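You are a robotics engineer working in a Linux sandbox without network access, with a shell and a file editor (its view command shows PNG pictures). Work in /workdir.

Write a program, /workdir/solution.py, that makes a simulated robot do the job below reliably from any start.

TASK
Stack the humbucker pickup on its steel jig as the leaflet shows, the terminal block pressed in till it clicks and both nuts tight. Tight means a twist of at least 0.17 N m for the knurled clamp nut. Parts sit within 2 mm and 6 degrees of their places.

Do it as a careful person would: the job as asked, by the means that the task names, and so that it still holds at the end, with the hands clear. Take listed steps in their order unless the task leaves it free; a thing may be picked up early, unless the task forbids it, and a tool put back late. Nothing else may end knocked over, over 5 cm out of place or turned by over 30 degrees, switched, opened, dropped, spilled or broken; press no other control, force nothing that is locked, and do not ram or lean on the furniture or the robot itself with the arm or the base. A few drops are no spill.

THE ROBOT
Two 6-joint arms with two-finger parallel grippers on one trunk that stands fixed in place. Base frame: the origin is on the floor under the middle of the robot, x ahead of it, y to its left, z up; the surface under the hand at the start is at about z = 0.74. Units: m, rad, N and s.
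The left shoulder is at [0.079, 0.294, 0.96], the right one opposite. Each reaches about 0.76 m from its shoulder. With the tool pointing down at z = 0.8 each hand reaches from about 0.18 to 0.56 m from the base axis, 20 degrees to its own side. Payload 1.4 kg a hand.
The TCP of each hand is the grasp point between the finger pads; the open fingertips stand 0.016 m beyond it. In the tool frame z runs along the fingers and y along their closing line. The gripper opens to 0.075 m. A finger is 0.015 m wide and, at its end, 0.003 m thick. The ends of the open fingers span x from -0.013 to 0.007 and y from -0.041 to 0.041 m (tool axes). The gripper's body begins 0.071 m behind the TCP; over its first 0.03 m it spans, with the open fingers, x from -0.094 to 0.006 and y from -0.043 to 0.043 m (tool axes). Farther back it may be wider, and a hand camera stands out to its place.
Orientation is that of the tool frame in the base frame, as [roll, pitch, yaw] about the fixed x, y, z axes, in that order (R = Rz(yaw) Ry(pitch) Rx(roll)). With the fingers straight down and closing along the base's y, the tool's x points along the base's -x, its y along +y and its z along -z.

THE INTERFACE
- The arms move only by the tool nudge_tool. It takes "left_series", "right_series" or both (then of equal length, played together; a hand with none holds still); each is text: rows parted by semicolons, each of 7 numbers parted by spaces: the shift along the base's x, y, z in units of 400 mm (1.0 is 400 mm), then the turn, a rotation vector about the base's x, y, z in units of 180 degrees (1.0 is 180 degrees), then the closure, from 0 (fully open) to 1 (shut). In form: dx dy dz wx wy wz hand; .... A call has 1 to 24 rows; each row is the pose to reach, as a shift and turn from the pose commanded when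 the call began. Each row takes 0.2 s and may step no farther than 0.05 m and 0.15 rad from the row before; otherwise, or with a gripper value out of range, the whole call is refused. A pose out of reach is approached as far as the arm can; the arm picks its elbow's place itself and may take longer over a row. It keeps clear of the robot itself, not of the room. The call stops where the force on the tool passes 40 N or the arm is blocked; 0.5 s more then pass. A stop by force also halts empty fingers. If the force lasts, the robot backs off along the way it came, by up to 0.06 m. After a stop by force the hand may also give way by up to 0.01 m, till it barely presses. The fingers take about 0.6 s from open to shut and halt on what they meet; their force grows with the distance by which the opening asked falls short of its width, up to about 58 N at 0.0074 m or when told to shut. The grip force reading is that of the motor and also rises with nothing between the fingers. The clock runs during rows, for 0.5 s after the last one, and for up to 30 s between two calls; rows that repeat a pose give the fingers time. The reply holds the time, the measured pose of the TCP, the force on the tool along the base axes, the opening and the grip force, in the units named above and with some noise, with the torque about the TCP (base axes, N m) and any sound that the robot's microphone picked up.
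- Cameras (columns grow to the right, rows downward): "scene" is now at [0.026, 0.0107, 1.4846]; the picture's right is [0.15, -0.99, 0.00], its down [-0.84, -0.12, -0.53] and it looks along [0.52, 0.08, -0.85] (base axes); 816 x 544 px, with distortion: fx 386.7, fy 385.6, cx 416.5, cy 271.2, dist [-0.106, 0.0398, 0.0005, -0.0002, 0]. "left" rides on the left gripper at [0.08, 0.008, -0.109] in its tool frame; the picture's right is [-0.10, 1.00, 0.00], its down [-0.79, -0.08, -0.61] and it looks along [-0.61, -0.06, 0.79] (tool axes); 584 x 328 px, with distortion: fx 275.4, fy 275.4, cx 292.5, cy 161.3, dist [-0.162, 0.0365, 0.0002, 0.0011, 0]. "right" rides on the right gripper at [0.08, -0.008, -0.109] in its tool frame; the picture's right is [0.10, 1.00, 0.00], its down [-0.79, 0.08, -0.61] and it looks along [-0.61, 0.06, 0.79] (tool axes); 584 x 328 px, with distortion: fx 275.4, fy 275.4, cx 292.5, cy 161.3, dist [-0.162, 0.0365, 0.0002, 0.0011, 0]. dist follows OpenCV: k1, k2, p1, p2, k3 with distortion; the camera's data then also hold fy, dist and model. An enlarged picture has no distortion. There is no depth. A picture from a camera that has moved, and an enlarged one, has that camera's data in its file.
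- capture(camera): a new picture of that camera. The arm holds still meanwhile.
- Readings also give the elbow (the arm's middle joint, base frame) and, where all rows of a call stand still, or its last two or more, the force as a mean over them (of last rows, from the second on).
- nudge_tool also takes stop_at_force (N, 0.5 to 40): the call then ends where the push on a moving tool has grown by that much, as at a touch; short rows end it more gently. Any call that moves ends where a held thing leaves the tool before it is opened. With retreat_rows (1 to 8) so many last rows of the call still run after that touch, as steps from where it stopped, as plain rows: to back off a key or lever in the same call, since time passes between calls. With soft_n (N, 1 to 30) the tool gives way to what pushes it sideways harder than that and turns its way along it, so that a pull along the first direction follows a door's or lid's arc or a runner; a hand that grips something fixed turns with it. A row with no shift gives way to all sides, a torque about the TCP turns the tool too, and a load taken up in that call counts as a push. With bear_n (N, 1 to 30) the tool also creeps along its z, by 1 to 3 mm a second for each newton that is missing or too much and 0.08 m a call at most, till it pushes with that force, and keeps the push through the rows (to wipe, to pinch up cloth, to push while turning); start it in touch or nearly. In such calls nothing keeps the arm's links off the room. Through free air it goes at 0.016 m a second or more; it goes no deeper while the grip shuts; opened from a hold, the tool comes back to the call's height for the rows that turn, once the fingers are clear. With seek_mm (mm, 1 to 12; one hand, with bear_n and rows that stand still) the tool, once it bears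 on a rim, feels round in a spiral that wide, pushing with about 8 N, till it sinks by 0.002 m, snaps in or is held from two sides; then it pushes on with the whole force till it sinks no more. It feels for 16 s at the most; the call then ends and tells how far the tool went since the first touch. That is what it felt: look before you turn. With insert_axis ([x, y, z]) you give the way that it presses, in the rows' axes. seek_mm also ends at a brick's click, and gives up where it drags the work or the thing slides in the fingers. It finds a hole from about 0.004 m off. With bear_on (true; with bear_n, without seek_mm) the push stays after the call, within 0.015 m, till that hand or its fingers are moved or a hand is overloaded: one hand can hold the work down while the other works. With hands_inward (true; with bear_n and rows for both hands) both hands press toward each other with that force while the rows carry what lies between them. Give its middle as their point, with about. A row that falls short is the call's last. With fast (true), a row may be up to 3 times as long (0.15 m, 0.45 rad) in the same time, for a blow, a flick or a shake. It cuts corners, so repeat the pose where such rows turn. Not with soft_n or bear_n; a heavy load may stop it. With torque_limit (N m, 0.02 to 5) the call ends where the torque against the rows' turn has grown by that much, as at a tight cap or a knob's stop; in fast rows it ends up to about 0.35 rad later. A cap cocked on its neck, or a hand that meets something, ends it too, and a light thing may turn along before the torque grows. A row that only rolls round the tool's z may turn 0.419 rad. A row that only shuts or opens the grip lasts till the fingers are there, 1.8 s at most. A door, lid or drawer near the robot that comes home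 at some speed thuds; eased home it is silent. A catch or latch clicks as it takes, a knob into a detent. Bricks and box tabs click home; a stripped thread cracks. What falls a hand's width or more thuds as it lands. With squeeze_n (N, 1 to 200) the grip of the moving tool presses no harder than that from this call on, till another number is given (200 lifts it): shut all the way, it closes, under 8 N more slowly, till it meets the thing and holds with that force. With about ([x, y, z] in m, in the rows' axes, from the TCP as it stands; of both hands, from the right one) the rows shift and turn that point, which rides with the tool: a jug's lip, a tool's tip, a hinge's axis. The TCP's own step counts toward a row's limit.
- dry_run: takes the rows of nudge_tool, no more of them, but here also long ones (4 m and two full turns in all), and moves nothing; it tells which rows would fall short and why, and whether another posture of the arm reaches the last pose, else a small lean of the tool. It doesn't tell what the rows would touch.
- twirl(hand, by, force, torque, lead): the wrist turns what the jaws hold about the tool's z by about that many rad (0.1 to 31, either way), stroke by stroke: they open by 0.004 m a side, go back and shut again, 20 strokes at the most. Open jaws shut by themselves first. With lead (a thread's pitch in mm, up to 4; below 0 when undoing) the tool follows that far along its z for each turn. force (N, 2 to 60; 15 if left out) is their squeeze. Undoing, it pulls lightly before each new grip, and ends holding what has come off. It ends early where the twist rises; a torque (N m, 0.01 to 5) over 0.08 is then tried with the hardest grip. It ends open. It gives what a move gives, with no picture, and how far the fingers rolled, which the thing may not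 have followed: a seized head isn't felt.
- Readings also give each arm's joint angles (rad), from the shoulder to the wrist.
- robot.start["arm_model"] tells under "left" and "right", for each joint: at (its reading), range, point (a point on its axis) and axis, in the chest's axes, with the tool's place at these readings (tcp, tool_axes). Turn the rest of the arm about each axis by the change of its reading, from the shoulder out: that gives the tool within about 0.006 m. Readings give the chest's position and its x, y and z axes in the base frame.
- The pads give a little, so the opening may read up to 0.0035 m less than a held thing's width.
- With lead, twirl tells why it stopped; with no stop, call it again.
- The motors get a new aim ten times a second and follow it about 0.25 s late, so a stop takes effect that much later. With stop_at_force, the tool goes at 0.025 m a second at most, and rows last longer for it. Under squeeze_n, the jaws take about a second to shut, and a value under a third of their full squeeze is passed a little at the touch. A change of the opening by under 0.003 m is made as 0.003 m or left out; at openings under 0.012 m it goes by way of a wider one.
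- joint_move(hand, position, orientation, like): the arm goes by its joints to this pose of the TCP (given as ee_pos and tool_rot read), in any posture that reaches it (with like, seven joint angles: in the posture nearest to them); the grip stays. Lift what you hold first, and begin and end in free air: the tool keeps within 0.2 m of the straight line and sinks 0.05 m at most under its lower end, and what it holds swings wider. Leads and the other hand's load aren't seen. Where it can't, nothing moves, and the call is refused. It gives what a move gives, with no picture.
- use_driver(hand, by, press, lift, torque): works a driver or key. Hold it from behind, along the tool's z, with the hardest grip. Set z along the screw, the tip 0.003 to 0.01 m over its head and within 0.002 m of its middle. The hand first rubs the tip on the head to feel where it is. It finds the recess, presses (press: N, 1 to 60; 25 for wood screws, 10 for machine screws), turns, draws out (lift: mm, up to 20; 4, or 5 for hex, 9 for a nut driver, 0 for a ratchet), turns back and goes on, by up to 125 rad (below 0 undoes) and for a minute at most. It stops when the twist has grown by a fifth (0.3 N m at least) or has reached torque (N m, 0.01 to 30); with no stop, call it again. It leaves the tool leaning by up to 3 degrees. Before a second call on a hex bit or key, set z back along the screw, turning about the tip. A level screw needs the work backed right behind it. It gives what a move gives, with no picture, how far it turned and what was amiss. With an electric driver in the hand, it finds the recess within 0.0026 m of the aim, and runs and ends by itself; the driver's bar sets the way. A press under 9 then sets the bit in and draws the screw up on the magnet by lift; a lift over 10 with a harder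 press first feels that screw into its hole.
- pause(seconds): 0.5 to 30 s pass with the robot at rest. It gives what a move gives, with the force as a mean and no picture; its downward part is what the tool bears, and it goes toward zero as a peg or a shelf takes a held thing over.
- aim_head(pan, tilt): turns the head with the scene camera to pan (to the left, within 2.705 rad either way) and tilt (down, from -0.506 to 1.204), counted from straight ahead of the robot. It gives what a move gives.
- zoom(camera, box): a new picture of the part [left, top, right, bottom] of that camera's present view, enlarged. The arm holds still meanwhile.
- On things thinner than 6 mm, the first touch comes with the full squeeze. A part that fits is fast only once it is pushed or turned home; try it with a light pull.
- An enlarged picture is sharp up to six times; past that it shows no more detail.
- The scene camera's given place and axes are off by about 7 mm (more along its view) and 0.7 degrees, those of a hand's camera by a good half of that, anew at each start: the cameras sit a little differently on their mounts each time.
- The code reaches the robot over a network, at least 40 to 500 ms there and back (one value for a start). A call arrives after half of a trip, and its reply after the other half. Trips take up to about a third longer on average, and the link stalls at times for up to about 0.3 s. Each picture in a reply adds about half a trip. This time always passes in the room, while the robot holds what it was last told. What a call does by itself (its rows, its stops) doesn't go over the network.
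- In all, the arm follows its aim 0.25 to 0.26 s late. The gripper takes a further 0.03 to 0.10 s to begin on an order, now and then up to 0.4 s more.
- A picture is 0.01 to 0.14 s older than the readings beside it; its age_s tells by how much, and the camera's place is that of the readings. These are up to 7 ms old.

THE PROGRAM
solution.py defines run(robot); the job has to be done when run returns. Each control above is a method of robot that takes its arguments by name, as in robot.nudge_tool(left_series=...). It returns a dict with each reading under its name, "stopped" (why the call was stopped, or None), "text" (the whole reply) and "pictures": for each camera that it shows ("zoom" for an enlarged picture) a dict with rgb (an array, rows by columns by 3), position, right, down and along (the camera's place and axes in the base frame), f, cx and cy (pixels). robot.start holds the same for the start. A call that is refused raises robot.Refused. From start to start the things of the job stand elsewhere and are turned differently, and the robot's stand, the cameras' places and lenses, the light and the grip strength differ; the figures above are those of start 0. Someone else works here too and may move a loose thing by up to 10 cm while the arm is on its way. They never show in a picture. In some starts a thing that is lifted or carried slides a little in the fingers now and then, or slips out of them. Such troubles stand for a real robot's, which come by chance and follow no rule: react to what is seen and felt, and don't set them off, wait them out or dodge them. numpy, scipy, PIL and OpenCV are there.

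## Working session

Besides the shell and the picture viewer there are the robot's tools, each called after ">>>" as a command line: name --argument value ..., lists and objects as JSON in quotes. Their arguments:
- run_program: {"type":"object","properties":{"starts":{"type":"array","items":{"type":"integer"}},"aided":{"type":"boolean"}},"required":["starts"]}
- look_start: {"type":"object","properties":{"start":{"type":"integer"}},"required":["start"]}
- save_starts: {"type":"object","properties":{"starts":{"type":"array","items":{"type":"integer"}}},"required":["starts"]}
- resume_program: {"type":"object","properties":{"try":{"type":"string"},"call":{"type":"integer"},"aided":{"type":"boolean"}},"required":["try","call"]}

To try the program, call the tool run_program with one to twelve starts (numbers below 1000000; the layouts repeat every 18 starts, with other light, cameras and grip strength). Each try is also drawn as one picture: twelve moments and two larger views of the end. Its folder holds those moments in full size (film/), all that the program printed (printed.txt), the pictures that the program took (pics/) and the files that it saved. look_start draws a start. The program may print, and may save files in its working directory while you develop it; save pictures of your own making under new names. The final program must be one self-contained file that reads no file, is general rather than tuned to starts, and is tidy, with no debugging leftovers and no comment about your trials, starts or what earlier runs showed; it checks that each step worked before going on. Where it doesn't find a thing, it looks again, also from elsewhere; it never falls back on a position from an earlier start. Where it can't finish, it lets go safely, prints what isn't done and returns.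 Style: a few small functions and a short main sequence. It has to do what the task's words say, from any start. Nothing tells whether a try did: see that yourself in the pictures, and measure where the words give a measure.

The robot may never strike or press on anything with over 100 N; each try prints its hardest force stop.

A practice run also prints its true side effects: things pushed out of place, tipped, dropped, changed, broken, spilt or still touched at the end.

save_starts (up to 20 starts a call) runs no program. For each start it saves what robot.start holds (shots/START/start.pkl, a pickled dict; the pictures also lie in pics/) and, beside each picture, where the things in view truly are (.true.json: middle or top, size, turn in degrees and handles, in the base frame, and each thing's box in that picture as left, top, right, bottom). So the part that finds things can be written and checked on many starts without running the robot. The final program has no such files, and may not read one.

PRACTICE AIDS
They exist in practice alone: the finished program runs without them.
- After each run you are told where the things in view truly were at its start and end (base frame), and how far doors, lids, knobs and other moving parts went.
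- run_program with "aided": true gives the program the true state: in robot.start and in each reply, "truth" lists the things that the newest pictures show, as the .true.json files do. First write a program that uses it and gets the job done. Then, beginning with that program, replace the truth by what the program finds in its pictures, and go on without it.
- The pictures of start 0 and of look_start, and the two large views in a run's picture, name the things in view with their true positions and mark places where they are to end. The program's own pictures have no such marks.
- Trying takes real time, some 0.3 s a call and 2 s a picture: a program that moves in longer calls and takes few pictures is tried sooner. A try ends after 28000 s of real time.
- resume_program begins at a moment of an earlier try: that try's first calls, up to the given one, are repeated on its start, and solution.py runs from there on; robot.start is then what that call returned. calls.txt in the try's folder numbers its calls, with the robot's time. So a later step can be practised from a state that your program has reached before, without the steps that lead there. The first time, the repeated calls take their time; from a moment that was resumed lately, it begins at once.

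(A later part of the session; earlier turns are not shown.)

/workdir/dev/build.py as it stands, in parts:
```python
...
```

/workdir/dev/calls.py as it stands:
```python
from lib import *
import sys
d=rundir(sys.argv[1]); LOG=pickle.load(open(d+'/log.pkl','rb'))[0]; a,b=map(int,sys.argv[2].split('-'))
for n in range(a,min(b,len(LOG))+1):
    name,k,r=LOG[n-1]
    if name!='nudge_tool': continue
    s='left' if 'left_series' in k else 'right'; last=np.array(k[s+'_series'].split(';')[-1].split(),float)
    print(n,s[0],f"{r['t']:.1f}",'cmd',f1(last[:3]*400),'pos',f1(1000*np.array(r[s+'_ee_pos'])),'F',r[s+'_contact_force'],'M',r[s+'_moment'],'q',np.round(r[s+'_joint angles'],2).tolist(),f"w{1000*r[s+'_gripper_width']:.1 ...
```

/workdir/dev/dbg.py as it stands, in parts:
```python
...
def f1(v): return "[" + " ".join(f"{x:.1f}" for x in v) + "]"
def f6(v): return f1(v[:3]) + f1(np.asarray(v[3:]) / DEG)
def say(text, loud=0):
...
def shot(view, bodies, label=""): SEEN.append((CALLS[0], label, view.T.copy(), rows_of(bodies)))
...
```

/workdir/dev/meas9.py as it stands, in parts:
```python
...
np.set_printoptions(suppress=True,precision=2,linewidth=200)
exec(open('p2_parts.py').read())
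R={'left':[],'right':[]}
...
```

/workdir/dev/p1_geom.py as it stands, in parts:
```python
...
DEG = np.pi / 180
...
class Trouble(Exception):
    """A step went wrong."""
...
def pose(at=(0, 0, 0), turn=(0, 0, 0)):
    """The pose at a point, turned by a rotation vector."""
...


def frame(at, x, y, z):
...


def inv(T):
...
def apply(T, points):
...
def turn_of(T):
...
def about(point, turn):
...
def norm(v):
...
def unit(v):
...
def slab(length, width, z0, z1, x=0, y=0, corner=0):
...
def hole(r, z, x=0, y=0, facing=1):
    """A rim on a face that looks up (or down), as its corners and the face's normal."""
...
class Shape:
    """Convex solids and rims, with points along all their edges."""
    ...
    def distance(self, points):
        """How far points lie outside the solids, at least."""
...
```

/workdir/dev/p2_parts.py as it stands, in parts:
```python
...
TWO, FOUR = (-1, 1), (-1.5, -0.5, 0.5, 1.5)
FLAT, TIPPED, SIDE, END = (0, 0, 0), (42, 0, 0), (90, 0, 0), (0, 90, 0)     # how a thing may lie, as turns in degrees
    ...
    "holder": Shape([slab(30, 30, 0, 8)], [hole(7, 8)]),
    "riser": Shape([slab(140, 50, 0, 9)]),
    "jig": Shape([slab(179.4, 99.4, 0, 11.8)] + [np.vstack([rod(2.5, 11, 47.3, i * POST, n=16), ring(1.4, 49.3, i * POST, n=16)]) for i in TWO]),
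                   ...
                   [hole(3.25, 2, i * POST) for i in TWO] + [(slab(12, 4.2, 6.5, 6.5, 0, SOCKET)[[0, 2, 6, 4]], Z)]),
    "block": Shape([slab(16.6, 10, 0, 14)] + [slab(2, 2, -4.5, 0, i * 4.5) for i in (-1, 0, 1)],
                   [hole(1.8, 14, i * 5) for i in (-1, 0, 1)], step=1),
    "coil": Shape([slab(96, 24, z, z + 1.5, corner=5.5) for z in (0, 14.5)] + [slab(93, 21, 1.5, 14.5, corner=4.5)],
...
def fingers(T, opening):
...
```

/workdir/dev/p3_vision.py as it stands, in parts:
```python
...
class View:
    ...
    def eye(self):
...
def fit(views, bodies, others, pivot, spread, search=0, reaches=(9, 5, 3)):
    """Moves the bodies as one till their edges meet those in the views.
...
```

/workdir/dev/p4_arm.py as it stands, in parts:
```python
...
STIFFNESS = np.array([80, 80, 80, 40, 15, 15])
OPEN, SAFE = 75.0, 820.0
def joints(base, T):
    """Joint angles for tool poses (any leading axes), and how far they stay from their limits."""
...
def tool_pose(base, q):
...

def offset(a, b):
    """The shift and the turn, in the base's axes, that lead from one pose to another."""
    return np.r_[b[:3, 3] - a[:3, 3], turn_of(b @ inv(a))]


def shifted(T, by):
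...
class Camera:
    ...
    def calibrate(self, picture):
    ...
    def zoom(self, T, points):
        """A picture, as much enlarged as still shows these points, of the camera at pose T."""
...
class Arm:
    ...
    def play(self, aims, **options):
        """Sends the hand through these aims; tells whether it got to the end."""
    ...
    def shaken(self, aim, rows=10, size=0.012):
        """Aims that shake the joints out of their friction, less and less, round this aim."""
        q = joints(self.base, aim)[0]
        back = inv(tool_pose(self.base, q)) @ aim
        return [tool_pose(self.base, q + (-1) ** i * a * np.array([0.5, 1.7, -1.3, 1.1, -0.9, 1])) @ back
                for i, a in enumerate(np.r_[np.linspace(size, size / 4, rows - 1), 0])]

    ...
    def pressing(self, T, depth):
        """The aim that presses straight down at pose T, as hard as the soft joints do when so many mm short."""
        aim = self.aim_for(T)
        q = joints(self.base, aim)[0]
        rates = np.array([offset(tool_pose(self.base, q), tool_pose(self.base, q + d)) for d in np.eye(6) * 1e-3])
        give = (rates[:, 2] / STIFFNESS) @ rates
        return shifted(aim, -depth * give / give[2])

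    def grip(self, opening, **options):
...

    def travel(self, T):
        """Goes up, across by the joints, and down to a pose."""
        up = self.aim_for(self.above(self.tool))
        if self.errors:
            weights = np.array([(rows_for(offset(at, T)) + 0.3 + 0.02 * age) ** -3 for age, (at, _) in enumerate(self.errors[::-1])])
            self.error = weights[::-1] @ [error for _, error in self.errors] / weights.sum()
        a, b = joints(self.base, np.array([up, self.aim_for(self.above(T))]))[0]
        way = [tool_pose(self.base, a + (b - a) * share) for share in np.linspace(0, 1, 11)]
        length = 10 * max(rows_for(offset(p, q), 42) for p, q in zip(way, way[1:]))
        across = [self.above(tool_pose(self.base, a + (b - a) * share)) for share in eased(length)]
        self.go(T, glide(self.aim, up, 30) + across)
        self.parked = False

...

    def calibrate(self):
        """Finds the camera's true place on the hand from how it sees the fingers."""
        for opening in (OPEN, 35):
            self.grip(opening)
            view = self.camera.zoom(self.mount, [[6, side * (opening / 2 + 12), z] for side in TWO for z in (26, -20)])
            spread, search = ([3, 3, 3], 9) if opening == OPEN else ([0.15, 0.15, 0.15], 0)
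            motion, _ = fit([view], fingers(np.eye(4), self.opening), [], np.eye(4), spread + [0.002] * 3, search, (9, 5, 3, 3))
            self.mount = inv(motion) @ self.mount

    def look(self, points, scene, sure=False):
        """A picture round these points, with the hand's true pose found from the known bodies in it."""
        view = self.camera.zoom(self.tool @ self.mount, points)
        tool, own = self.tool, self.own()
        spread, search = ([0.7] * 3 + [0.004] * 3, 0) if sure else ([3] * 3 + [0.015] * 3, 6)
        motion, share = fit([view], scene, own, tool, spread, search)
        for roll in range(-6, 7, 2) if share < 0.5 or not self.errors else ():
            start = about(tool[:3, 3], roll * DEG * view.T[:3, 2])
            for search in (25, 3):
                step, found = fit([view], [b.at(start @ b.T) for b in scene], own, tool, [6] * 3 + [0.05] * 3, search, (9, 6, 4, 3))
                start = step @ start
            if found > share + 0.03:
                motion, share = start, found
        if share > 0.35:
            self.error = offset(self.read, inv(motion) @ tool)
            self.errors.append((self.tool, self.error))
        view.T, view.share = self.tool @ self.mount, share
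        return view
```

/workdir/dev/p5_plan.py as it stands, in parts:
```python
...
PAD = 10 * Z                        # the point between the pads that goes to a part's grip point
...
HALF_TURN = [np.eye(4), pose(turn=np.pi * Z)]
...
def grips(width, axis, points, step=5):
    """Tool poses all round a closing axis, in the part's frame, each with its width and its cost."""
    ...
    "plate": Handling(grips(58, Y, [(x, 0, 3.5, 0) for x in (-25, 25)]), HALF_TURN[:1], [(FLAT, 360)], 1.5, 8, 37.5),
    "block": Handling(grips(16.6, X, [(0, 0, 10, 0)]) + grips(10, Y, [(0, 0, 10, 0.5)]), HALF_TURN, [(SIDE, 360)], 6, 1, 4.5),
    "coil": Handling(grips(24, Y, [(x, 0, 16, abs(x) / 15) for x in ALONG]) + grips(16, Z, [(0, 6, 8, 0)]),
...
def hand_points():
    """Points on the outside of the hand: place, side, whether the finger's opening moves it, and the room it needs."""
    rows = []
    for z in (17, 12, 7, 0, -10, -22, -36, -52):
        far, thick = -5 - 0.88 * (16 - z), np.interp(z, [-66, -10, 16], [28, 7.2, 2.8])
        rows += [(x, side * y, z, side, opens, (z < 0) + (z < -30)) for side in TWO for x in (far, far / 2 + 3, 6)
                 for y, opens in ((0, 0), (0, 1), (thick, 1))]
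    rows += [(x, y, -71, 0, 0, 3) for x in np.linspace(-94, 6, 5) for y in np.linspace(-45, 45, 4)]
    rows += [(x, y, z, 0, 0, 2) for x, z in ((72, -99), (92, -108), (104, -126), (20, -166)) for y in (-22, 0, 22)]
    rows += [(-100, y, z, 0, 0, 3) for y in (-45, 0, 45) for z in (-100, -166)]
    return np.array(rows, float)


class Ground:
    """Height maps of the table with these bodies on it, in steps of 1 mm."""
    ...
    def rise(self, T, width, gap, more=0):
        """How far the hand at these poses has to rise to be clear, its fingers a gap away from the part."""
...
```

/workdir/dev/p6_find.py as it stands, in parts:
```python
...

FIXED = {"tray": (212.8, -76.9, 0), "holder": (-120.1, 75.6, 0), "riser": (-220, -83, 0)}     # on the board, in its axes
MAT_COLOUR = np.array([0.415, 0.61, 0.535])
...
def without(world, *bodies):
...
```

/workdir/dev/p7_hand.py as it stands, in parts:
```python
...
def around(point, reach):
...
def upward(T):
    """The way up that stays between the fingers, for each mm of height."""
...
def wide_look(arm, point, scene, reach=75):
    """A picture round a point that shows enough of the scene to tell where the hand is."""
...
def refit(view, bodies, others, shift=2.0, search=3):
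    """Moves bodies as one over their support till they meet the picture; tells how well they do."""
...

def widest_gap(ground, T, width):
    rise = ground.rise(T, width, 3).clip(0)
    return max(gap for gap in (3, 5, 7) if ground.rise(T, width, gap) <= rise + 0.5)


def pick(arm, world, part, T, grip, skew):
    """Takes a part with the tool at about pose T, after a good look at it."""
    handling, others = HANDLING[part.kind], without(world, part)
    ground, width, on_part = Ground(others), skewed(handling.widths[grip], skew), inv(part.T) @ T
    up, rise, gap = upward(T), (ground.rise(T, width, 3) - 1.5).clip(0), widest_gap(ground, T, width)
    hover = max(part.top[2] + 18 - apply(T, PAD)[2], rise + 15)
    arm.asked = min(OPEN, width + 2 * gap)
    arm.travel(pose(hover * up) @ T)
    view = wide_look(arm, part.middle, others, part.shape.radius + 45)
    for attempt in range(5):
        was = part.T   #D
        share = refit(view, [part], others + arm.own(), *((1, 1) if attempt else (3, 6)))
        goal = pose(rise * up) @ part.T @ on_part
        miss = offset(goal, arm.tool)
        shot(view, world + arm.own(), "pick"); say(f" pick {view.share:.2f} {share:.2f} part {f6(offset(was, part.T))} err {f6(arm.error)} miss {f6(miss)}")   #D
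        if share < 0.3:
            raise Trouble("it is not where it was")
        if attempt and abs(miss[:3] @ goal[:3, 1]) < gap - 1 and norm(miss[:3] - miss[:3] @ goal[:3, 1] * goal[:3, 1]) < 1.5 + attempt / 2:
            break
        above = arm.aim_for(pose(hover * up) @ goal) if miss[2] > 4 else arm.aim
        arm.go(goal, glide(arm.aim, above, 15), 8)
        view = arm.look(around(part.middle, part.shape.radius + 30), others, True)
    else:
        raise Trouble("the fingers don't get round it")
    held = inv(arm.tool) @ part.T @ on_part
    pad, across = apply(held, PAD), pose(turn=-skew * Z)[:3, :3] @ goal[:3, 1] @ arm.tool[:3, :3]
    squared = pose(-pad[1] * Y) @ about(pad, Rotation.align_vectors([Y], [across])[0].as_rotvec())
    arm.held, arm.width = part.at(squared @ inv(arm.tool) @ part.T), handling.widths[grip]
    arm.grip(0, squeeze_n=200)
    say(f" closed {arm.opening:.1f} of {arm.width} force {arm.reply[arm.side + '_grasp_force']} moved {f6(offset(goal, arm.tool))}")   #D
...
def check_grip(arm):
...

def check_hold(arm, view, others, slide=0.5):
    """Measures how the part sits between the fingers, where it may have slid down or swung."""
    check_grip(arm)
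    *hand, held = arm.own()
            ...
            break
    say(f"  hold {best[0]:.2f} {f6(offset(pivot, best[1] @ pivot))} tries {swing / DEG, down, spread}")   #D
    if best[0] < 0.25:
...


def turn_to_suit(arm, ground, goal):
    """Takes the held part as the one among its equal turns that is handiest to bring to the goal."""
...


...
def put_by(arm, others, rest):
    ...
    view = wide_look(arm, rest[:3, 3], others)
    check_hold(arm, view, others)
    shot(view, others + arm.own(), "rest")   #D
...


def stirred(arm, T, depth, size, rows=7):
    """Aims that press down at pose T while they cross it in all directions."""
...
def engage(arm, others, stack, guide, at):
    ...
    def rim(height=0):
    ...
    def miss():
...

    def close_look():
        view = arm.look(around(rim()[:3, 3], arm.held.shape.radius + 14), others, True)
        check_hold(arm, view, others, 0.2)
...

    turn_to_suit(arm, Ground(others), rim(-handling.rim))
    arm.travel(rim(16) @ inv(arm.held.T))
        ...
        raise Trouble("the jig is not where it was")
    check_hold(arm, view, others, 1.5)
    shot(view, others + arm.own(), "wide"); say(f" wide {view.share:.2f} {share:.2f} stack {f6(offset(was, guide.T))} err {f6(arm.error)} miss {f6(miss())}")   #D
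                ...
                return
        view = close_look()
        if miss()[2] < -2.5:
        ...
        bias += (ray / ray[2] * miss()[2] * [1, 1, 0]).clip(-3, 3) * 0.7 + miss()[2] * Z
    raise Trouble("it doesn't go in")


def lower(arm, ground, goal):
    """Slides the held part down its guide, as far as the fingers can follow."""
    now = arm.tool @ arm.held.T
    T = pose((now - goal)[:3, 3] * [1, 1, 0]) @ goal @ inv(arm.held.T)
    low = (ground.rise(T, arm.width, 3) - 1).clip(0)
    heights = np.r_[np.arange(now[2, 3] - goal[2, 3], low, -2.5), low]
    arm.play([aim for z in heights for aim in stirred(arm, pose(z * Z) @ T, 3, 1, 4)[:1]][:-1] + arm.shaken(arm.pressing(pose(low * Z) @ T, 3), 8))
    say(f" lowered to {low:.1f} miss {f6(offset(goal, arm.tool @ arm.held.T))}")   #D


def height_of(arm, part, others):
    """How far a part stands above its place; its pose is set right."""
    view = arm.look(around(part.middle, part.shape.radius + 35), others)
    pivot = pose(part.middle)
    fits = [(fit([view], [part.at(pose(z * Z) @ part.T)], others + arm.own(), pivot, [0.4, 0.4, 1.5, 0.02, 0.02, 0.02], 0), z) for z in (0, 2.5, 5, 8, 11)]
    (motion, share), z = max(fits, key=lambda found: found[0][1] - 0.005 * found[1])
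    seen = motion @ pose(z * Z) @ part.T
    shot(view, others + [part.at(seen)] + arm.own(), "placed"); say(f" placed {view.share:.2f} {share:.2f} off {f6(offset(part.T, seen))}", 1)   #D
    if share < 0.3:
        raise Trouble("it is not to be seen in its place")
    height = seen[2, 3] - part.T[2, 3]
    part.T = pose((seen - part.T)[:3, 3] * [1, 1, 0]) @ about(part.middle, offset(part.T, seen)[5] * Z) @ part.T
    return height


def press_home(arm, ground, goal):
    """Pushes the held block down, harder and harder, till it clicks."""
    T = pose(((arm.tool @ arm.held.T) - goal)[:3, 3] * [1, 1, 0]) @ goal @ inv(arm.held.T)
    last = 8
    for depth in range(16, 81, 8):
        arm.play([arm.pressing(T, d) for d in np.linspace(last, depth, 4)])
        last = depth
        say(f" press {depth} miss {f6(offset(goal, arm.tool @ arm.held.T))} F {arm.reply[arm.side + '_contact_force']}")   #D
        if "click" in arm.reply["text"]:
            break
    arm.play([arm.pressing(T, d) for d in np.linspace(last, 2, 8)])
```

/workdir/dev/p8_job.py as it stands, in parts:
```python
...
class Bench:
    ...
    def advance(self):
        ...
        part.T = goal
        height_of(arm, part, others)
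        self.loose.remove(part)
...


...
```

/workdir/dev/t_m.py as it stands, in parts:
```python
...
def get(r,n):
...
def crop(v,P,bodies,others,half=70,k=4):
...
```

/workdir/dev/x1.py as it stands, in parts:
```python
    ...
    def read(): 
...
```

View /tmp/a.png

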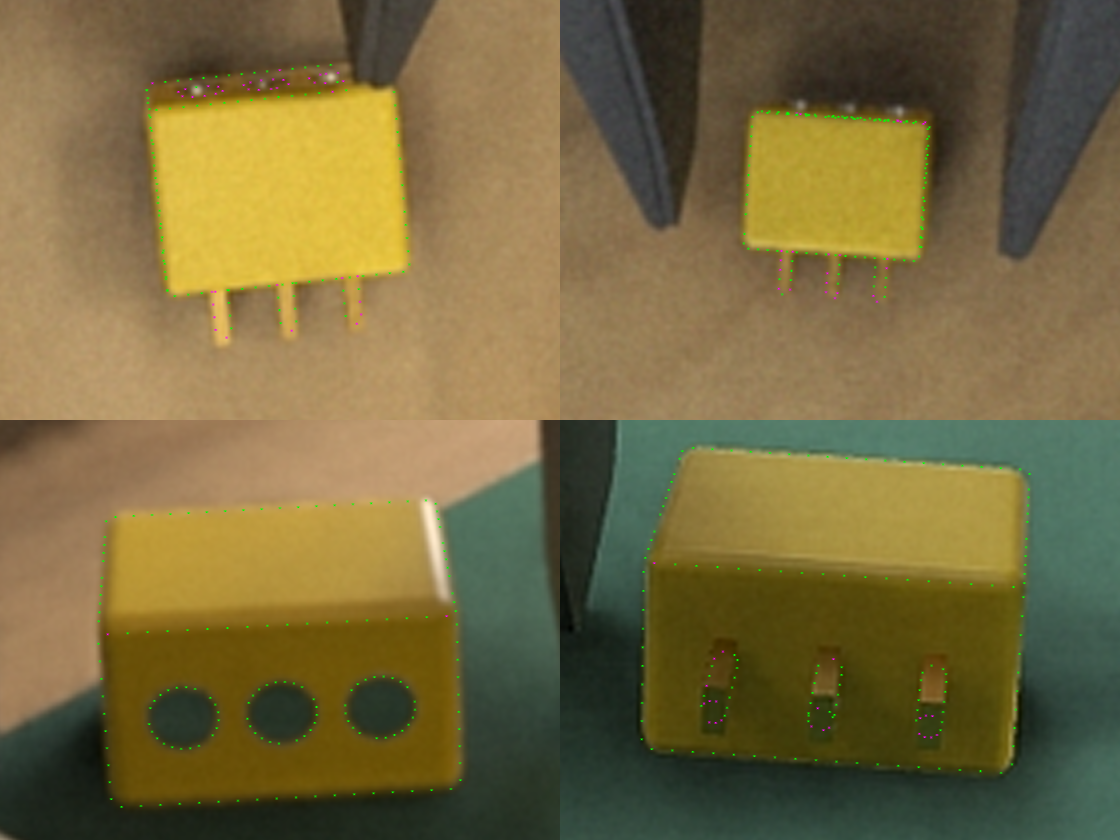

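```bash
cd /workdir/dev; export OMP_NUM_THREADS=1
cat > ed.py <<'E'
def ed(f,*pairs):
    s=open(f'/workdir/dev/{f}.py').read()
    for a,b in zip(pairs[::2],pairs[1::2]):
        if isinstance(a,tuple):
            i=s.index(a[0]); j=s.index(a[1],i) if a[1] else len(s); s=s[:i]+b+s[j:]
        else:
            assert s.count(a)==1,(s.count(a),a); s=s.replace(a,b)
    open(f'/workdir/dev/{f}.py','w').write(s)
E
python - <<'E'
from ed import ed
ed('p2_parts','Shape([slab(140, 50, 0, 9)])','Shape([slab(8, 50, 0, 9, i * 35) for i in TWO])',
 '[slab(16.6, 10, 0, 14)] + [slab(2, 2, -4.5, 0, i * 4.5) for i in (-1, 0, 1)]','[slab(17.7, 9.9, 0, 13.8)] + [slab(1.1, 2.3, -4.8, 0, i * 5) for i in (-1, 0, 1)]',
 'hole(1.8, 14, i * 5)','hole(1.8, 13.8, i * 5)')
ed('p6_find','(-220, -83, 0)','(-220, -84, 0)')
ed('p5_plan','grips(16.6, X, [(0, 0, 10, 0)]) + grips(10, Y, [(0, 0, 10, 0.5)]), HALF_TURN, [(SIDE, 360)], 6, 1, 4.5)','grips(18, X, [(0, 0, 9, 0)]) + grips(10, Y, [(0, 0, 10, 0.5)]), HALF_TURN, [(SIDE, 360)], 6, 1, 4.8)',
 'far, thick = -5 - 0.88 * (16 - z),','far, thick = -5 - 1.31 * (16 - z),',
 '(z < 0) + (z < -30))','z < 0)','(x, y, -71, 0, 0, 3)','(x, y, -71, 0, 0, 2)')
ed('p4_arm',
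 '''def offset(a, b):''','''def rates(base, q):
    """How the tool's pose changes with each joint, a row for each."""
    return np.array([offset(tool_pose(base, q), tool_pose(base, q + d)) for d in np.eye(6) * 1e-3]) * 1e3


def offset(a, b):''',
 ('        q = joints(self.base, aim)[0]\n        rates =','        return shifted(aim, -depth'),'''        moves = rates(self.base, joints(self.base, aim)[0])
        give = (moves[:, 2] / STIFFNESS) @ moves
''',
 ('        if self.errors:\n','        a, b = joints'),'''        self.error = self.likely_error(T)
''',
 '''    def travel(self, T):''','''    def causes(self, T):
        """The joint angles at a pose, and how offsets of the joints and of the table would show there."""
        q = joints(self.base, T)[0]
        return q, np.hstack([0.03 * rates(self.base, q).T, np.diag([8, 8, 8, 0.01, 0.01, 0.01])])

    def likely_error(self, T):
        """The error to be expected at a pose, from those seen so far, the near and late ones counting most."""
        q, here = self.causes(T)
        rows, seen = [np.eye(12)], [np.zeros(12)]
        for age, (at, there, error) in enumerate(self.errors[::-1]):
            noise = np.repeat([0.7, 0.005], 3) * (1 + norm(q - at) / 0.2 + age / 10)
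            rows.append(there / noise[:, None])
            seen.append(error / noise)
        return here @ np.linalg.lstsq(np.vstack(rows), np.concatenate(seen), rcond=None)[0]

    def travel(self, T):''',
 ('    def calibrate(self):\n        """Finds',None),'''    def calibrate(self):
        """Finds the camera's true place on the hand from how it sees the fingers."""
        looks = []
        for opening in (OPEN, 35):
            self.grip(opening)
            view = self.camera.zoom(self.mount, [[6, side * (opening / 2 + 12), z] for side in TWO for z in (26, -20)])
            looks.append((view, fingers(np.eye(4), self.opening)))

        def fitted(motion):
            shares = 0
            for (view, bodies), spread in zip([looks[0], *looks], (3, 3, 0.15)):
                step, share = fit([view], [b.at(motion @ b.T) for b in bodies], [], np.eye(4), [spread] * 3 + [0.002] * 3, 0, (9, 5, 3))
                motion, shares = step @ motion, shares + share
            return shares, motion

        starts = [pose(self.mount[:3, :3] @ [right, down, 0]) for right in (-6, -3, 0, 3, 6) for down in (-7.5, -5, -2.5, 0, 2.5, 5, 7.5)]
        self.mount = inv(max(map(fitted, starts), key=lambda found: found[0])[1]) @ self.mount

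    def view(self, points):
        return self.camera.zoom(self.tool @ self.mount, points)

    def correct(self, view, motion):
        """Takes in that the scene showed itself moved in this view."""
        self.error = offset(self.read, inv(motion) @ self.tool)
        view.T = self.tool @ self.mount

    def look(self, points, scene):
        """A picture round these points, with the hand's true pose found from the known bodies in it."""
        view, tool, own = self.view(points), self.tool, self.own()
        motion, view.share = fit([view], scene, own, tool, [3] * 3 + [0.015] * 3, 5)
        for roll in (0, -2, 2, -4, 4, -6, 6)[:7 if view.share < 0.55 or not self.errors else 1]:
            start = about(tool[:3, 3], roll * DEG * view.T[:3, 2])
            for search in (22, 3):
                step, share = fit([view], [b.at(start @ b.T) for b in scene], own, tool, [6] * 3 + [0.05] * 3, search, (9, 6, 4, 3))
                start = step @ start
            if share > view.share + 0.03:
                motion, view.share = start, share
        if view.share > 0.35:
            self.correct(view, motion)
            self.errors.append((*self.causes(self.tool), self.error))
        return view
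''')
ed('p7_hand',
 '''def widest_gap(''','''def sight(view, point):
    """A frame at a point, its z along the line of sight."""
    along = unit(point - view.eye)
    right = unit(np.cross(view.T[:3, 1], along))
    return frame(point, right, np.cross(along, right), along)


def widest_gap(''',
 ('    view = wide_look(arm, part.middle, others, part.shape.radius + 45)','        goal = pose(rise * up)'),'''    view = wide_look(arm, part.middle, others, part.shape.radius + 45)
    room = np.clip(min(body.shape.distance(apply(inv(body.T), part.middle)) for body in others) - 10, 0, 14)
    part.T = max(([part.at(part.T)] for _ in "ab"), key=lambda tried, searches=iter((4, 6 + room)): refit(view, tried, others + arm.own(), 3, next(searches)))[0].T
    for attempt in range(5):
        was = part.T   #D
        share = refit(view, [part], others + arm.own(), 1, 2 * bool(attempt))
''',
 '''        view = arm.look(around(part.middle, part.shape.radius + 30), others, True)''','''        view = arm.view(around(part.middle, part.shape.radius + 25))''',
 'say(f" pick {view.share:.2f} {share:.2f}','''say(f" pick {getattr(view, 'share', 0):.2f} {share:.2f}''',
 ('def check_hold(','    say(f"  hold'),'''def check_hold(arm, view, others):
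    """Measures how the part sits between the fingers, where it may have slid down or swung."""
    check_grip(arm)
    *hand, held = arm.own()
    pad, across = apply(arm.tool, PAD), arm.tool[:3, 1]
    up = unit(upward(arm.tool))
    pivot, best = frame(pad, np.cross(across, up), across, up), (0, np.eye(4))
    for swing, down, spread in [(0, 0, 1)] + [(swing * DEG, down, 3) for down in (0, 5) for swing in (0, -12, 12, -25, 25)]:
        start = pose(-down * up) @ about(pad, swing * across)
        motion, share = fit([view], [held.at(start @ held.T)], hand + others, pivot, [0.3, 0.3, spread, 0.005, 0.03 * spread, 0.005], 1 + spread)
        if share > best[0] + 0.05:
            best = share, motion @ start
        if best[0] > 0.6:
            break
''',
 '''def turn_to_suit(''','''def close_look(arm, point, others):
    """Sets right, across the line of sight, where the hand is and how it holds the part."""
    check_grip(arm)
    depth = 0.3 if arm.held.shape.radius > 30 else 0.01
    view = arm.view(around(point, arm.held.shape.radius + 16))
    motion, share = fit([view], others, arm.own(), sight(view, point), [0.7, 0.7, depth] + [depth / 100] * 3, 1.5)
    arm.correct(view, motion)
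    *hand, held = arm.own()
    step, held_share = fit([view], [held], hand + others, sight(view, held.middle), [0.7, 0.7, depth, 0.005, 0.005, 0.02], 1.5)
    say(f"  close {share:.2f} {f1(turn_of(motion) / DEG)} hold {held_share:.2f} {f6(offset(held.T, step @ held.T))} err {f6(arm.error)}")   #D
    if held_share < 0.45:
        check_hold(arm, view, others)
    else:
        arm.held.T = inv(arm.tool) @ step @ held.T
    shot(view, others + arm.own(), "close")   #D
    return view


def turn_to_suit(''',
 ('    def close_look():','    turn_to_suit(arm, Ground(others), rim'),'',
 'check_hold(arm, view, others, 1.5)','check_hold(arm, view, others)',
 '''            close_look()
''','''            close_look(arm, rim()[:3, 3], others)
            say(f" hover miss {f6(miss())}")   #D
''',
 ('        view = close_look()','    raise Trouble("it doesn\'t go in")'),'''        view = close_look(arm, rim()[:3, 3], others)
        say(f" touch miss {f6(miss())}")   #D
        if miss()[2] < -2.5:
            return
        ray = unit(view.eye - rim()[:3, 3])
        bias += ray * ray[2] * miss()[2] / (ray[2] ** 2 + 0.25)
''',
 ('def lower(','def press_home'),'''def lower(arm, ground, goal):
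    """Slides the held part down its guide, as far as the fingers can follow, and stirs it where it catches."""
    def height():
        return (arm.tool @ arm.held.T - goal)[2, 3]

    T = pose((arm.tool @ arm.held.T - goal)[:3, 3] * [1, 1, 0]) @ goal @ inv(arm.held.T)
    low, size = (ground.rise(T, arm.width, 3) - 1).clip(0), 1
    while height() > low + 1.5 and size < 5:
        before = height()
        depth = min(before - low + 5, 12)
        arm.play(stirred(arm, pose((before - depth + 5) * goal[:3, 2]) @ T, 5, size))
        size = size + 1 if height() > before - 1.5 else 1
        say(f" lower to {low:.1f} miss {f6(offset(goal, arm.tool @ arm.held.T))}")   #D
    arm.play(arm.shaken(arm.pressing(pose(height() * goal[:3, 2]) @ T, 1.5), 6))


def height_of(arm, part, others, stack):
    """How far a part stands above its place; its pose there is set right."""
    view = wide_look(arm, part.middle, others + [part], 100)
    refit(view, stack + [part], without(others, *stack) + arm.own(), 1, 1)
    view = arm.view(around(part.middle, part.shape.radius + 25))
    arm.correct(view, fit([view], others, arm.own() + [part], sight(view, part.middle), [0.7, 0.7, 0.01] + [1e-4] * 3, 1)[0])
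    fits = [(fit([view], [part.at(pose(z * Z) @ part.T)], others + arm.own(), pose(part.middle), [0.03, 0.03, 1.5, 0.01, 0.01, 0.005], 0), z)
            for z in (0, 2, 4, 6, 8.5, 11)]
    (motion, share), z = max(fits, key=lambda found: found[0][1] - 0.005 * found[1])
    seen = motion @ pose(z * Z) @ part.T
    shot(view, others + [part.at(seen)] + arm.own(), "placed"); say(f" placed {share:.2f} off {f6(offset(part.T, seen))}", 1)   #D
    if share < 0.3:
        raise Trouble("it is not to be seen in its place")
    height = seen[2, 3] - part.T[2, 3]
    if height < 2 and part.shape.radius > 30:
        refit(view, [part], others + arm.own(), 0.3, 0)
    return height


''')
ed('p8_job','height_of(arm, part, others)','height_of(arm, part, others, self.stack)')
E
python t_plan.py 0 1 7 9 15 17; python build.py stop=16
```

```text
0: bl L30c17 R-35>55 | pos R50c10>-40 | 14s
1: bl L40c19 L-35>55 | coc L-15s-20c15 L5>5 | pos R1c16 R-35>55 | 19s
7: bl L30c17 R-35>55 | coc L45s-35c33T L10>10 | cob L10/-37c11>10 | pob L50c10>-40 | pob L50c10>-40 | pos R50c9>-40 | co L50c9>50 | 19s
9: bl R-25c19 R-35>55 | pob R-34c7>45 | pob L50c10>-40 | 12s
15: bl L0c15 L-35>55 | coc L45s-35c34T L10>10 | pob L50c9>-40 | pos R50c10>-40 | 17s
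17: bl L0c15 R-35>55 | 11s
1402 lines
```

```bash
cd /workdir/dev; python - <<'E'
from ed import ed
ed('p7_hand',('    part.T = max(([part.at','    for attempt in range(5)'),'''    tried = {search: part.at(part.T) for search in (4, 6 + room)}
    part.T = tried[max(tried, key=lambda search: refit(view, [tried[search]], others + arm.own(), 3, search))].T
''')
E
python build.py stop=16
```

```text
1403 lines
```

>>> run_program --starts '[0,2,5,9]'

```text
start 0: the program ran to its end; ended at 246 s after 96 calls; force stops 0; side effects: none; picture: runs/018_start0/film.png
truly, at the start (base frame, m): potting jig middle [0.475, 0.05, 0.776], turned -90.0 degrees; pickup base plate middle [0.426, 0.27, 0.768], turned -90.0 degrees; pickup coil middle [0.604, 0.295, 0.759], turned -3.0 degrees; pole piece middle [0.495, 0.189, 0.762], turned 76.0 degrees; pole piece middle [0.405, 0.042, 0.762], turned -178.0 degrees; pole piece middle [0.497, -0.184, 0.762], turned -171.0 degrees; pole piece middle [0.514, -0.275, 0.751], turned 46.0 degrees; pickup coil middle [0.525, 0.29, 0.759], turned -93.0 degrees; pole piece middle [0.405, -0.011, 0.762], turned 153.0 degrees; pole piece middle [0.407, -0.068, 0.762], turned -48.0 degrees; pole piece middle [0.383, -0.16, 0.745], turned 91.0 degrees; pole piece middle [0.501, -0.075, 0.762], turned 122.0 degrees; pickup cover middle [0.555, -0.16, 0.761], turned -93.0 degrees; clamp sleeve middle [0.64, 0.158, 0.761], turned -34.0 degrees; clamp sleeve middle [0.59, 0.086, 0.761], turned -22.0 degrees; knurled clamp nut middle [0.552, 0.207, 0.757], turned 102.0 degrees
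truly, at the end (base frame, m): potting jig middle [0.475, 0.05, 0.776], turned -90.0 degrees; pickup base plate middle [0.465, 0.05, 0.773], turned -90.0 degrees; pickup coil middle [0.604, 0.295, 0.759], turned -3.0 degrees; pole piece middle [0.495, 0.189, 0.762], turned 76.0 degrees; pole piece middle [0.405, 0.042, 0.762], turned -178.0 degrees; pole piece middle [0.497, -0.184, 0.762], turned -171.0 degrees; pole piece middle [0.514, -0.275, 0.751], turned 46.0 degrees; pickup coil middle [0.525, 0.29, 0.759], turned -93.0 degrees; pole piece middle [0.405, -0.011, 0.762], turned 153.0 degrees; pole piece middle [0.407, -0.068, 0.762], turned -48.0 degrees; pole piece middle [0.383, -0.16, 0.745], turned 91.0 degrees; pole piece middle [0.501, -0.075, 0.762], turned 122.0 degrees; pickup cover middle [0.555, -0.16, 0.761], turned -93.0 degrees; clamp sleeve middle [0.64, 0.158, 0.761], turned -34.0 degrees; clamp sleeve middle [0.59, 0.086, 0.761], turned -22.0 degrees; knurled clamp nut middle [0.552, 0.207, 0.757], turned 102.0 degrees
13 survey pl0.81 co0.92 cob0.69 coc0.49 bl0.65 nu0.91 nu0.91 sl0.82 sl0.57 pob0.80 pob0.73 pob0.71 pos0.68 pob0.57 pos0.51 pos0.48 pos0.45 t17
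20 bearings left 0.83 [1.9 1.1 1.0][-0.2 -1.9 0.6] t53
29 bearings right 0.75 [5.7 -4.6 -1.3][-3.6 0.1 3.8] t76
29 1 plate  at [429.3 272.9 766.7] left cost 2 tilt 5 skew 0 rest False t76
65  placed 0.74 off [0.0 -0.0 0.0][-0.3 -0.2 -0.1]
65 2 block  at [632.8 249.4 756.0] left cost 17 tilt 30 skew 0 rest [350.7 -60.9 745.0] t159
79 2 block  at [348.0 -58.4 745.0] right cost 8 tilt -35 skew 0 rest False t194
96 TROUBLE the fingers don't get round it t246

start 2: the program ran to its end; ended at 175 s after 65 calls; force stops 0; side effects: none; picture: runs/018_start2/film.png
truly, at the start (base frame, m): potting jig middle [0.435, 0.023, 0.775], turned 179.0 degrees; pickup base plate middle [0.426, 0.27, 0.768], turned -90.0 degrees; pickup coil middle [0.618, 0.302, 0.759], turned 112.0 degrees; pole piece middle [0.424, 0.145, 0.762], turned 72.0 degrees; pole piece middle [0.465, 0.108, 0.762], turned -110.0 degrees; pole piece middle [0.473, -0.252, 0.762], turned 134.0 degrees; pole piece middle [0.51, -0.258, 0.762], turned 114.0 degrees; pickup coil middle [0.513, 0.327, 0.759], turned -57.0 degrees; pole piece middle [0.387, -0.12, 0.751], turned 81.0 degrees; pole piece middle [0.628, -0.187, 0.762], turned -100.0 degrees; pole piece middle [0.494, -0.11, 0.762], turned 64.0 degrees; pole piece middle [0.405, -0.276, 0.751], turned 77.0 degrees; pickup cover middle [0.555, -0.16, 0.761], turned -93.0 degrees; clamp sleeve middle [0.607, 0.048, 0.761], turned -125.0 degrees; clamp sleeve middle [0.633, -0.149, 0.761], turned 128.0 degrees; knurled clamp nut middle [0.632, 0.125, 0.757], turned 102.0 degrees
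truly, at the end (base frame, m): potting jig middle [0.435, 0.023, 0.775], turned 179.0 degrees; pickup base plate middle [0.434, 0.013, 0.772], turned -2.0 degrees; pickup coil middle [0.618, 0.302, 0.759], turned 112.0 degrees; pole piece middle [0.424, 0.145, 0.762], turned 72.0 degrees; pole piece middle [0.465, 0.108, 0.762], turned -110.0 degrees; pole piece middle [0.473, -0.252, 0.762], turned 134.0 degrees; pole piece middle [0.51, -0.258, 0.762], turned 114.0 degrees; pickup coil middle [0.513, 0.327, 0.759], turned -57.0 degrees; pole piece middle [0.387, -0.12, 0.751], turned 81.0 degrees; pole piece middle [0.628, -0.187, 0.762], turned -100.0 degrees; pole piece middle [0.494, -0.11, 0.762], turned 64.0 degrees; pole piece middle [0.405, -0.276, 0.751], turned 77.0 degrees; pickup cover middle [0.555, -0.16, 0.761], turned -93.0 degrees; clamp sleeve middle [0.607, 0.048, 0.761], turned -125.0 degrees; clamp sleeve middle [0.633, -0.149, 0.761], turned 128.0 degrees; knurled clamp nut middle [0.632, 0.125, 0.757], turned 102.0 degrees
13 survey pl0.81 co0.95 cob0.66 coc0.46 bl0.74 nu0.91 nu0.91 sl0.84 sl0.65 pob0.80 pob0.73 pos0.72 pos0.72 pob0.68 pob0.56 pos0.55 pos0.43 t17
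20 bearings left 0.84 [-5.3 8.5 0.2][-1.2 -0.4 4.0] t57
29 bearings right 0.79 [-0.7 0.8 -0.8][-2.5 -0.2 1.1] t79
29 1 plate  at [422.6 277.9 766.6] left cost 2 tilt 5 skew 0 rest False t79
59  placed 0.85 off [-0.0 0.0 1.3][0.1 0.6 -0.1]
59 2 block  at [570.9 2.5 756.0] right cost 17 tilt 30 skew 0 rest [305.6 -56.8 745.0] t150
65 TROUBLE it is not where it was t175

start 5: the program ran to its end; ended at 279 s after 110 calls; force stops 0; side effects: none; picture: runs/018_start5/film.png
truly, at the start (base frame, m): potting jig middle [0.475, 0.15, 0.776], turned -90.0 degrees; pickup base plate middle [0.426, 0.37, 0.768], turned -90.0 degrees; pickup coil middle [0.657, 0.418, 0.757], turned -166.0 degrees; pole piece middle [0.492, -0.148, 0.762], turned 107.0 degrees; pole piece middle [0.45, 0.032, 0.762], turned -93.0 degrees; pole piece middle [0.558, -0.182, 0.745], turned 180.0 degrees; pole piece middle [0.39, 0.078, 0.751], turned -126.0 degrees; pickup coil middle [0.525, 0.39, 0.759], turned -93.0 degrees; pole piece middle [0.632, -0.113, 0.762], turned 43.0 degrees; pole piece middle [0.39, -0.051, 0.751], turned -18.0 degrees; pole piece middle [0.557, -0.143, 0.762], turned 110.0 degrees; pole piece middle [0.533, -0.14, 0.762], turned -175.0 degrees; pickup cover middle [0.569, -0.049, 0.761], turned -172.0 degrees; clamp sleeve middle [0.63, 0.06, 0.761], turned -21.0 degrees; clamp sleeve middle [0.574, 0.292, 0.761], turned -63.0 degrees; knurled clamp nut middle [0.535, 0.28, 0.757], turned -21.0 degrees
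truly, at the end (base frame, m): potting jig middle [0.475, 0.15, 0.776], turned -90.0 degrees; pickup base plate middle [0.465, 0.15, 0.773], turned -90.0 degrees; pickup coil middle [0.657, 0.418, 0.757], turned -166.0 degrees; pole piece middle [0.492, -0.148, 0.762], turned 107.0 degrees; pole piece middle [0.45, 0.032, 0.762], turned -93.0 degrees; pole piece middle [0.558, -0.182, 0.745], turned 180.0 degrees; pole piece middle [0.39, 0.078, 0.751], turned -126.0 degrees; pickup coil middle [0.525, 0.39, 0.759], turned -93.0 degrees; pole piece middle [0.632, -0.113, 0.762], turned 43.0 degrees; pole piece middle [0.39, -0.051, 0.751], turned -18.0 degrees; pole piece middle [0.557, -0.143, 0.762], turned 110.0 degrees; pole piece middle [0.533, -0.14, 0.762], turned -175.0 degrees; pickup cover middle [0.569, -0.049, 0.761], turned -172.0 degrees; clamp sleeve middle [0.63, 0.06, 0.761], turned -21.0 degrees; clamp sleeve middle [0.574, 0.292, 0.761], turned -63.0 degrees; knurled clamp nut middle [0.535, 0.28, 0.757], turned -21.0 degrees
13 survey pl0.70 co0.86 cob0.75 coc0.53 bl0.78 nu0.92 nu0.89 sl0.72 sl0.65 pob0.72 pos0.72 pos0.68 pob0.64 pos0.62 pob0.55 pob0.51 pos0.45 t18
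20 bearings left 0.86 [14.7 4.4 0.8][1.3 -0.0 -3.2] t59
29 bearings right 0.72 [6.7 17.7 2.6][2.3 -2.7 0.8] t82
29 1 plate  at [442.9 370.9 766.7] left cost 2 tilt 5 skew 0 rest False t82
79  placed 0.70 off [-0.0 -0.1 1.1][-0.2 0.2 -0.3]
79 2 block  at [569.8 79.5 756.0] left cost 15 tilt 15 skew 0 rest [359.8 -17.2 745.0] t195
93 2 block  at [355.3 -13.1 745.0] right cost 8 tilt -35 skew 0 rest False t230
110 TROUBLE the fingers don't get round it t278

start 9: the program ran to its end; ended at 215 s after 90 calls; force stops 0; side effects: none; picture: runs/018_start9/film.png
truly, at the start (base frame, m): potting jig middle [0.475, 0.05, 0.776], turned -90.0 degrees; pickup base plate middle [0.426, 0.27, 0.768], turned -90.0 degrees; pickup coil middle [0.633, 0.349, 0.759], turned -10.0 degrees; pole piece middle [0.625, -0.188, 0.762], turned -143.0 degrees; pole piece middle [0.401, 0.028, 0.762], turned 12.0 degrees; pole piece middle [0.435, -0.282, 0.745], turned -178.0 degrees; pole piece middle [0.383, -0.136, 0.745], turned 89.0 degrees; pickup coil middle [0.513, 0.3, 0.759], turned -95.0 degrees; pole piece middle [0.491, 0.164, 0.762], turned -73.0 degrees; pole piece middle [0.498, -0.201, 0.762], turned 97.0 degrees; pole piece middle [0.533, -0.257, 0.762], turned 103.0 degrees; pole piece middle [0.409, -0.061, 0.762], turned -120.0 degrees; pickup cover middle [0.555, -0.16, 0.761], turned -93.0 degrees; clamp sleeve middle [0.593, 0.263, 0.761], turned -9.0 degrees; clamp sleeve middle [0.616, 0.211, 0.761], turned 122.0 degrees; knurled clamp nut middle [0.533, 0.189, 0.757], turned 29.0 degrees
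truly, at the end (base frame, m): potting jig middle [0.475, 0.05, 0.776], turned -90.0 degrees; pickup base plate middle [0.467, 0.047, 0.792], turned -92.0 degrees; pickup coil middle [0.633, 0.349, 0.759], turned -10.0 degrees; pole piece middle [0.625, -0.188, 0.762], turned -143.0 degrees; pole piece middle [0.401, 0.028, 0.762], turned 12.0 degrees; pole piece middle [0.435, -0.282, 0.745], turned -178.0 degrees; pole piece middle [0.383, -0.136, 0.745], turned 89.0 degrees; pickup coil middle [0.513, 0.3, 0.759], turned -95.0 degrees; pole piece middle [0.491, 0.164, 0.762], turned -73.0 degrees; pole piece middle [0.498, -0.201, 0.762], turned 97.0 degrees; pole piece middle [0.533, -0.257, 0.762], turned 103.0 degrees; pole piece middle [0.409, -0.061, 0.762], turned -120.0 degrees; pickup cover middle [0.555, -0.16, 0.761], turned -93.0 degrees; clamp sleeve middle [0.593, 0.263, 0.761], turned -9.0 degrees; clamp sleeve middle [0.616, 0.211, 0.761], turned 122.0 degrees; knurled clamp nut middle [0.533, 0.189, 0.757], turned 29.0 degrees
13 survey pl0.76 co0.95 cob0.77 coc0.47 bl0.71 nu0.90 nu0.79 sl0.86 sl0.77 pob0.81 pos0.68 pos0.67 pos0.64 pob0.59 pob0.57 pos0.53 pob0.45 t16
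20 bearings left 0.83 [5.0 10.1 0.9][1.2 1.0 -1.5] t54
29 bearings right 0.79 [4.4 -6.1 -1.1][-1.1 3.4 -2.6] t75
29 1 plate  at [429.9 275.0 766.6] left cost 2 tilt 10 skew 0 rest False t75
56  placed 0.32 off [-0.0 -0.0 9.7][-0.4 -0.0 -0.2]
56 2 block  at [623.6 -97.6 756.0] right cost 23 tilt 35 skew 20 rest [311.5 -4.3 745.0] t138
77 2 block  at [308.1 -1.8 745.0] right cost 8 tilt -35 skew 0 rest False t197
90 TROUBLE the fingers don't get round it t215
```

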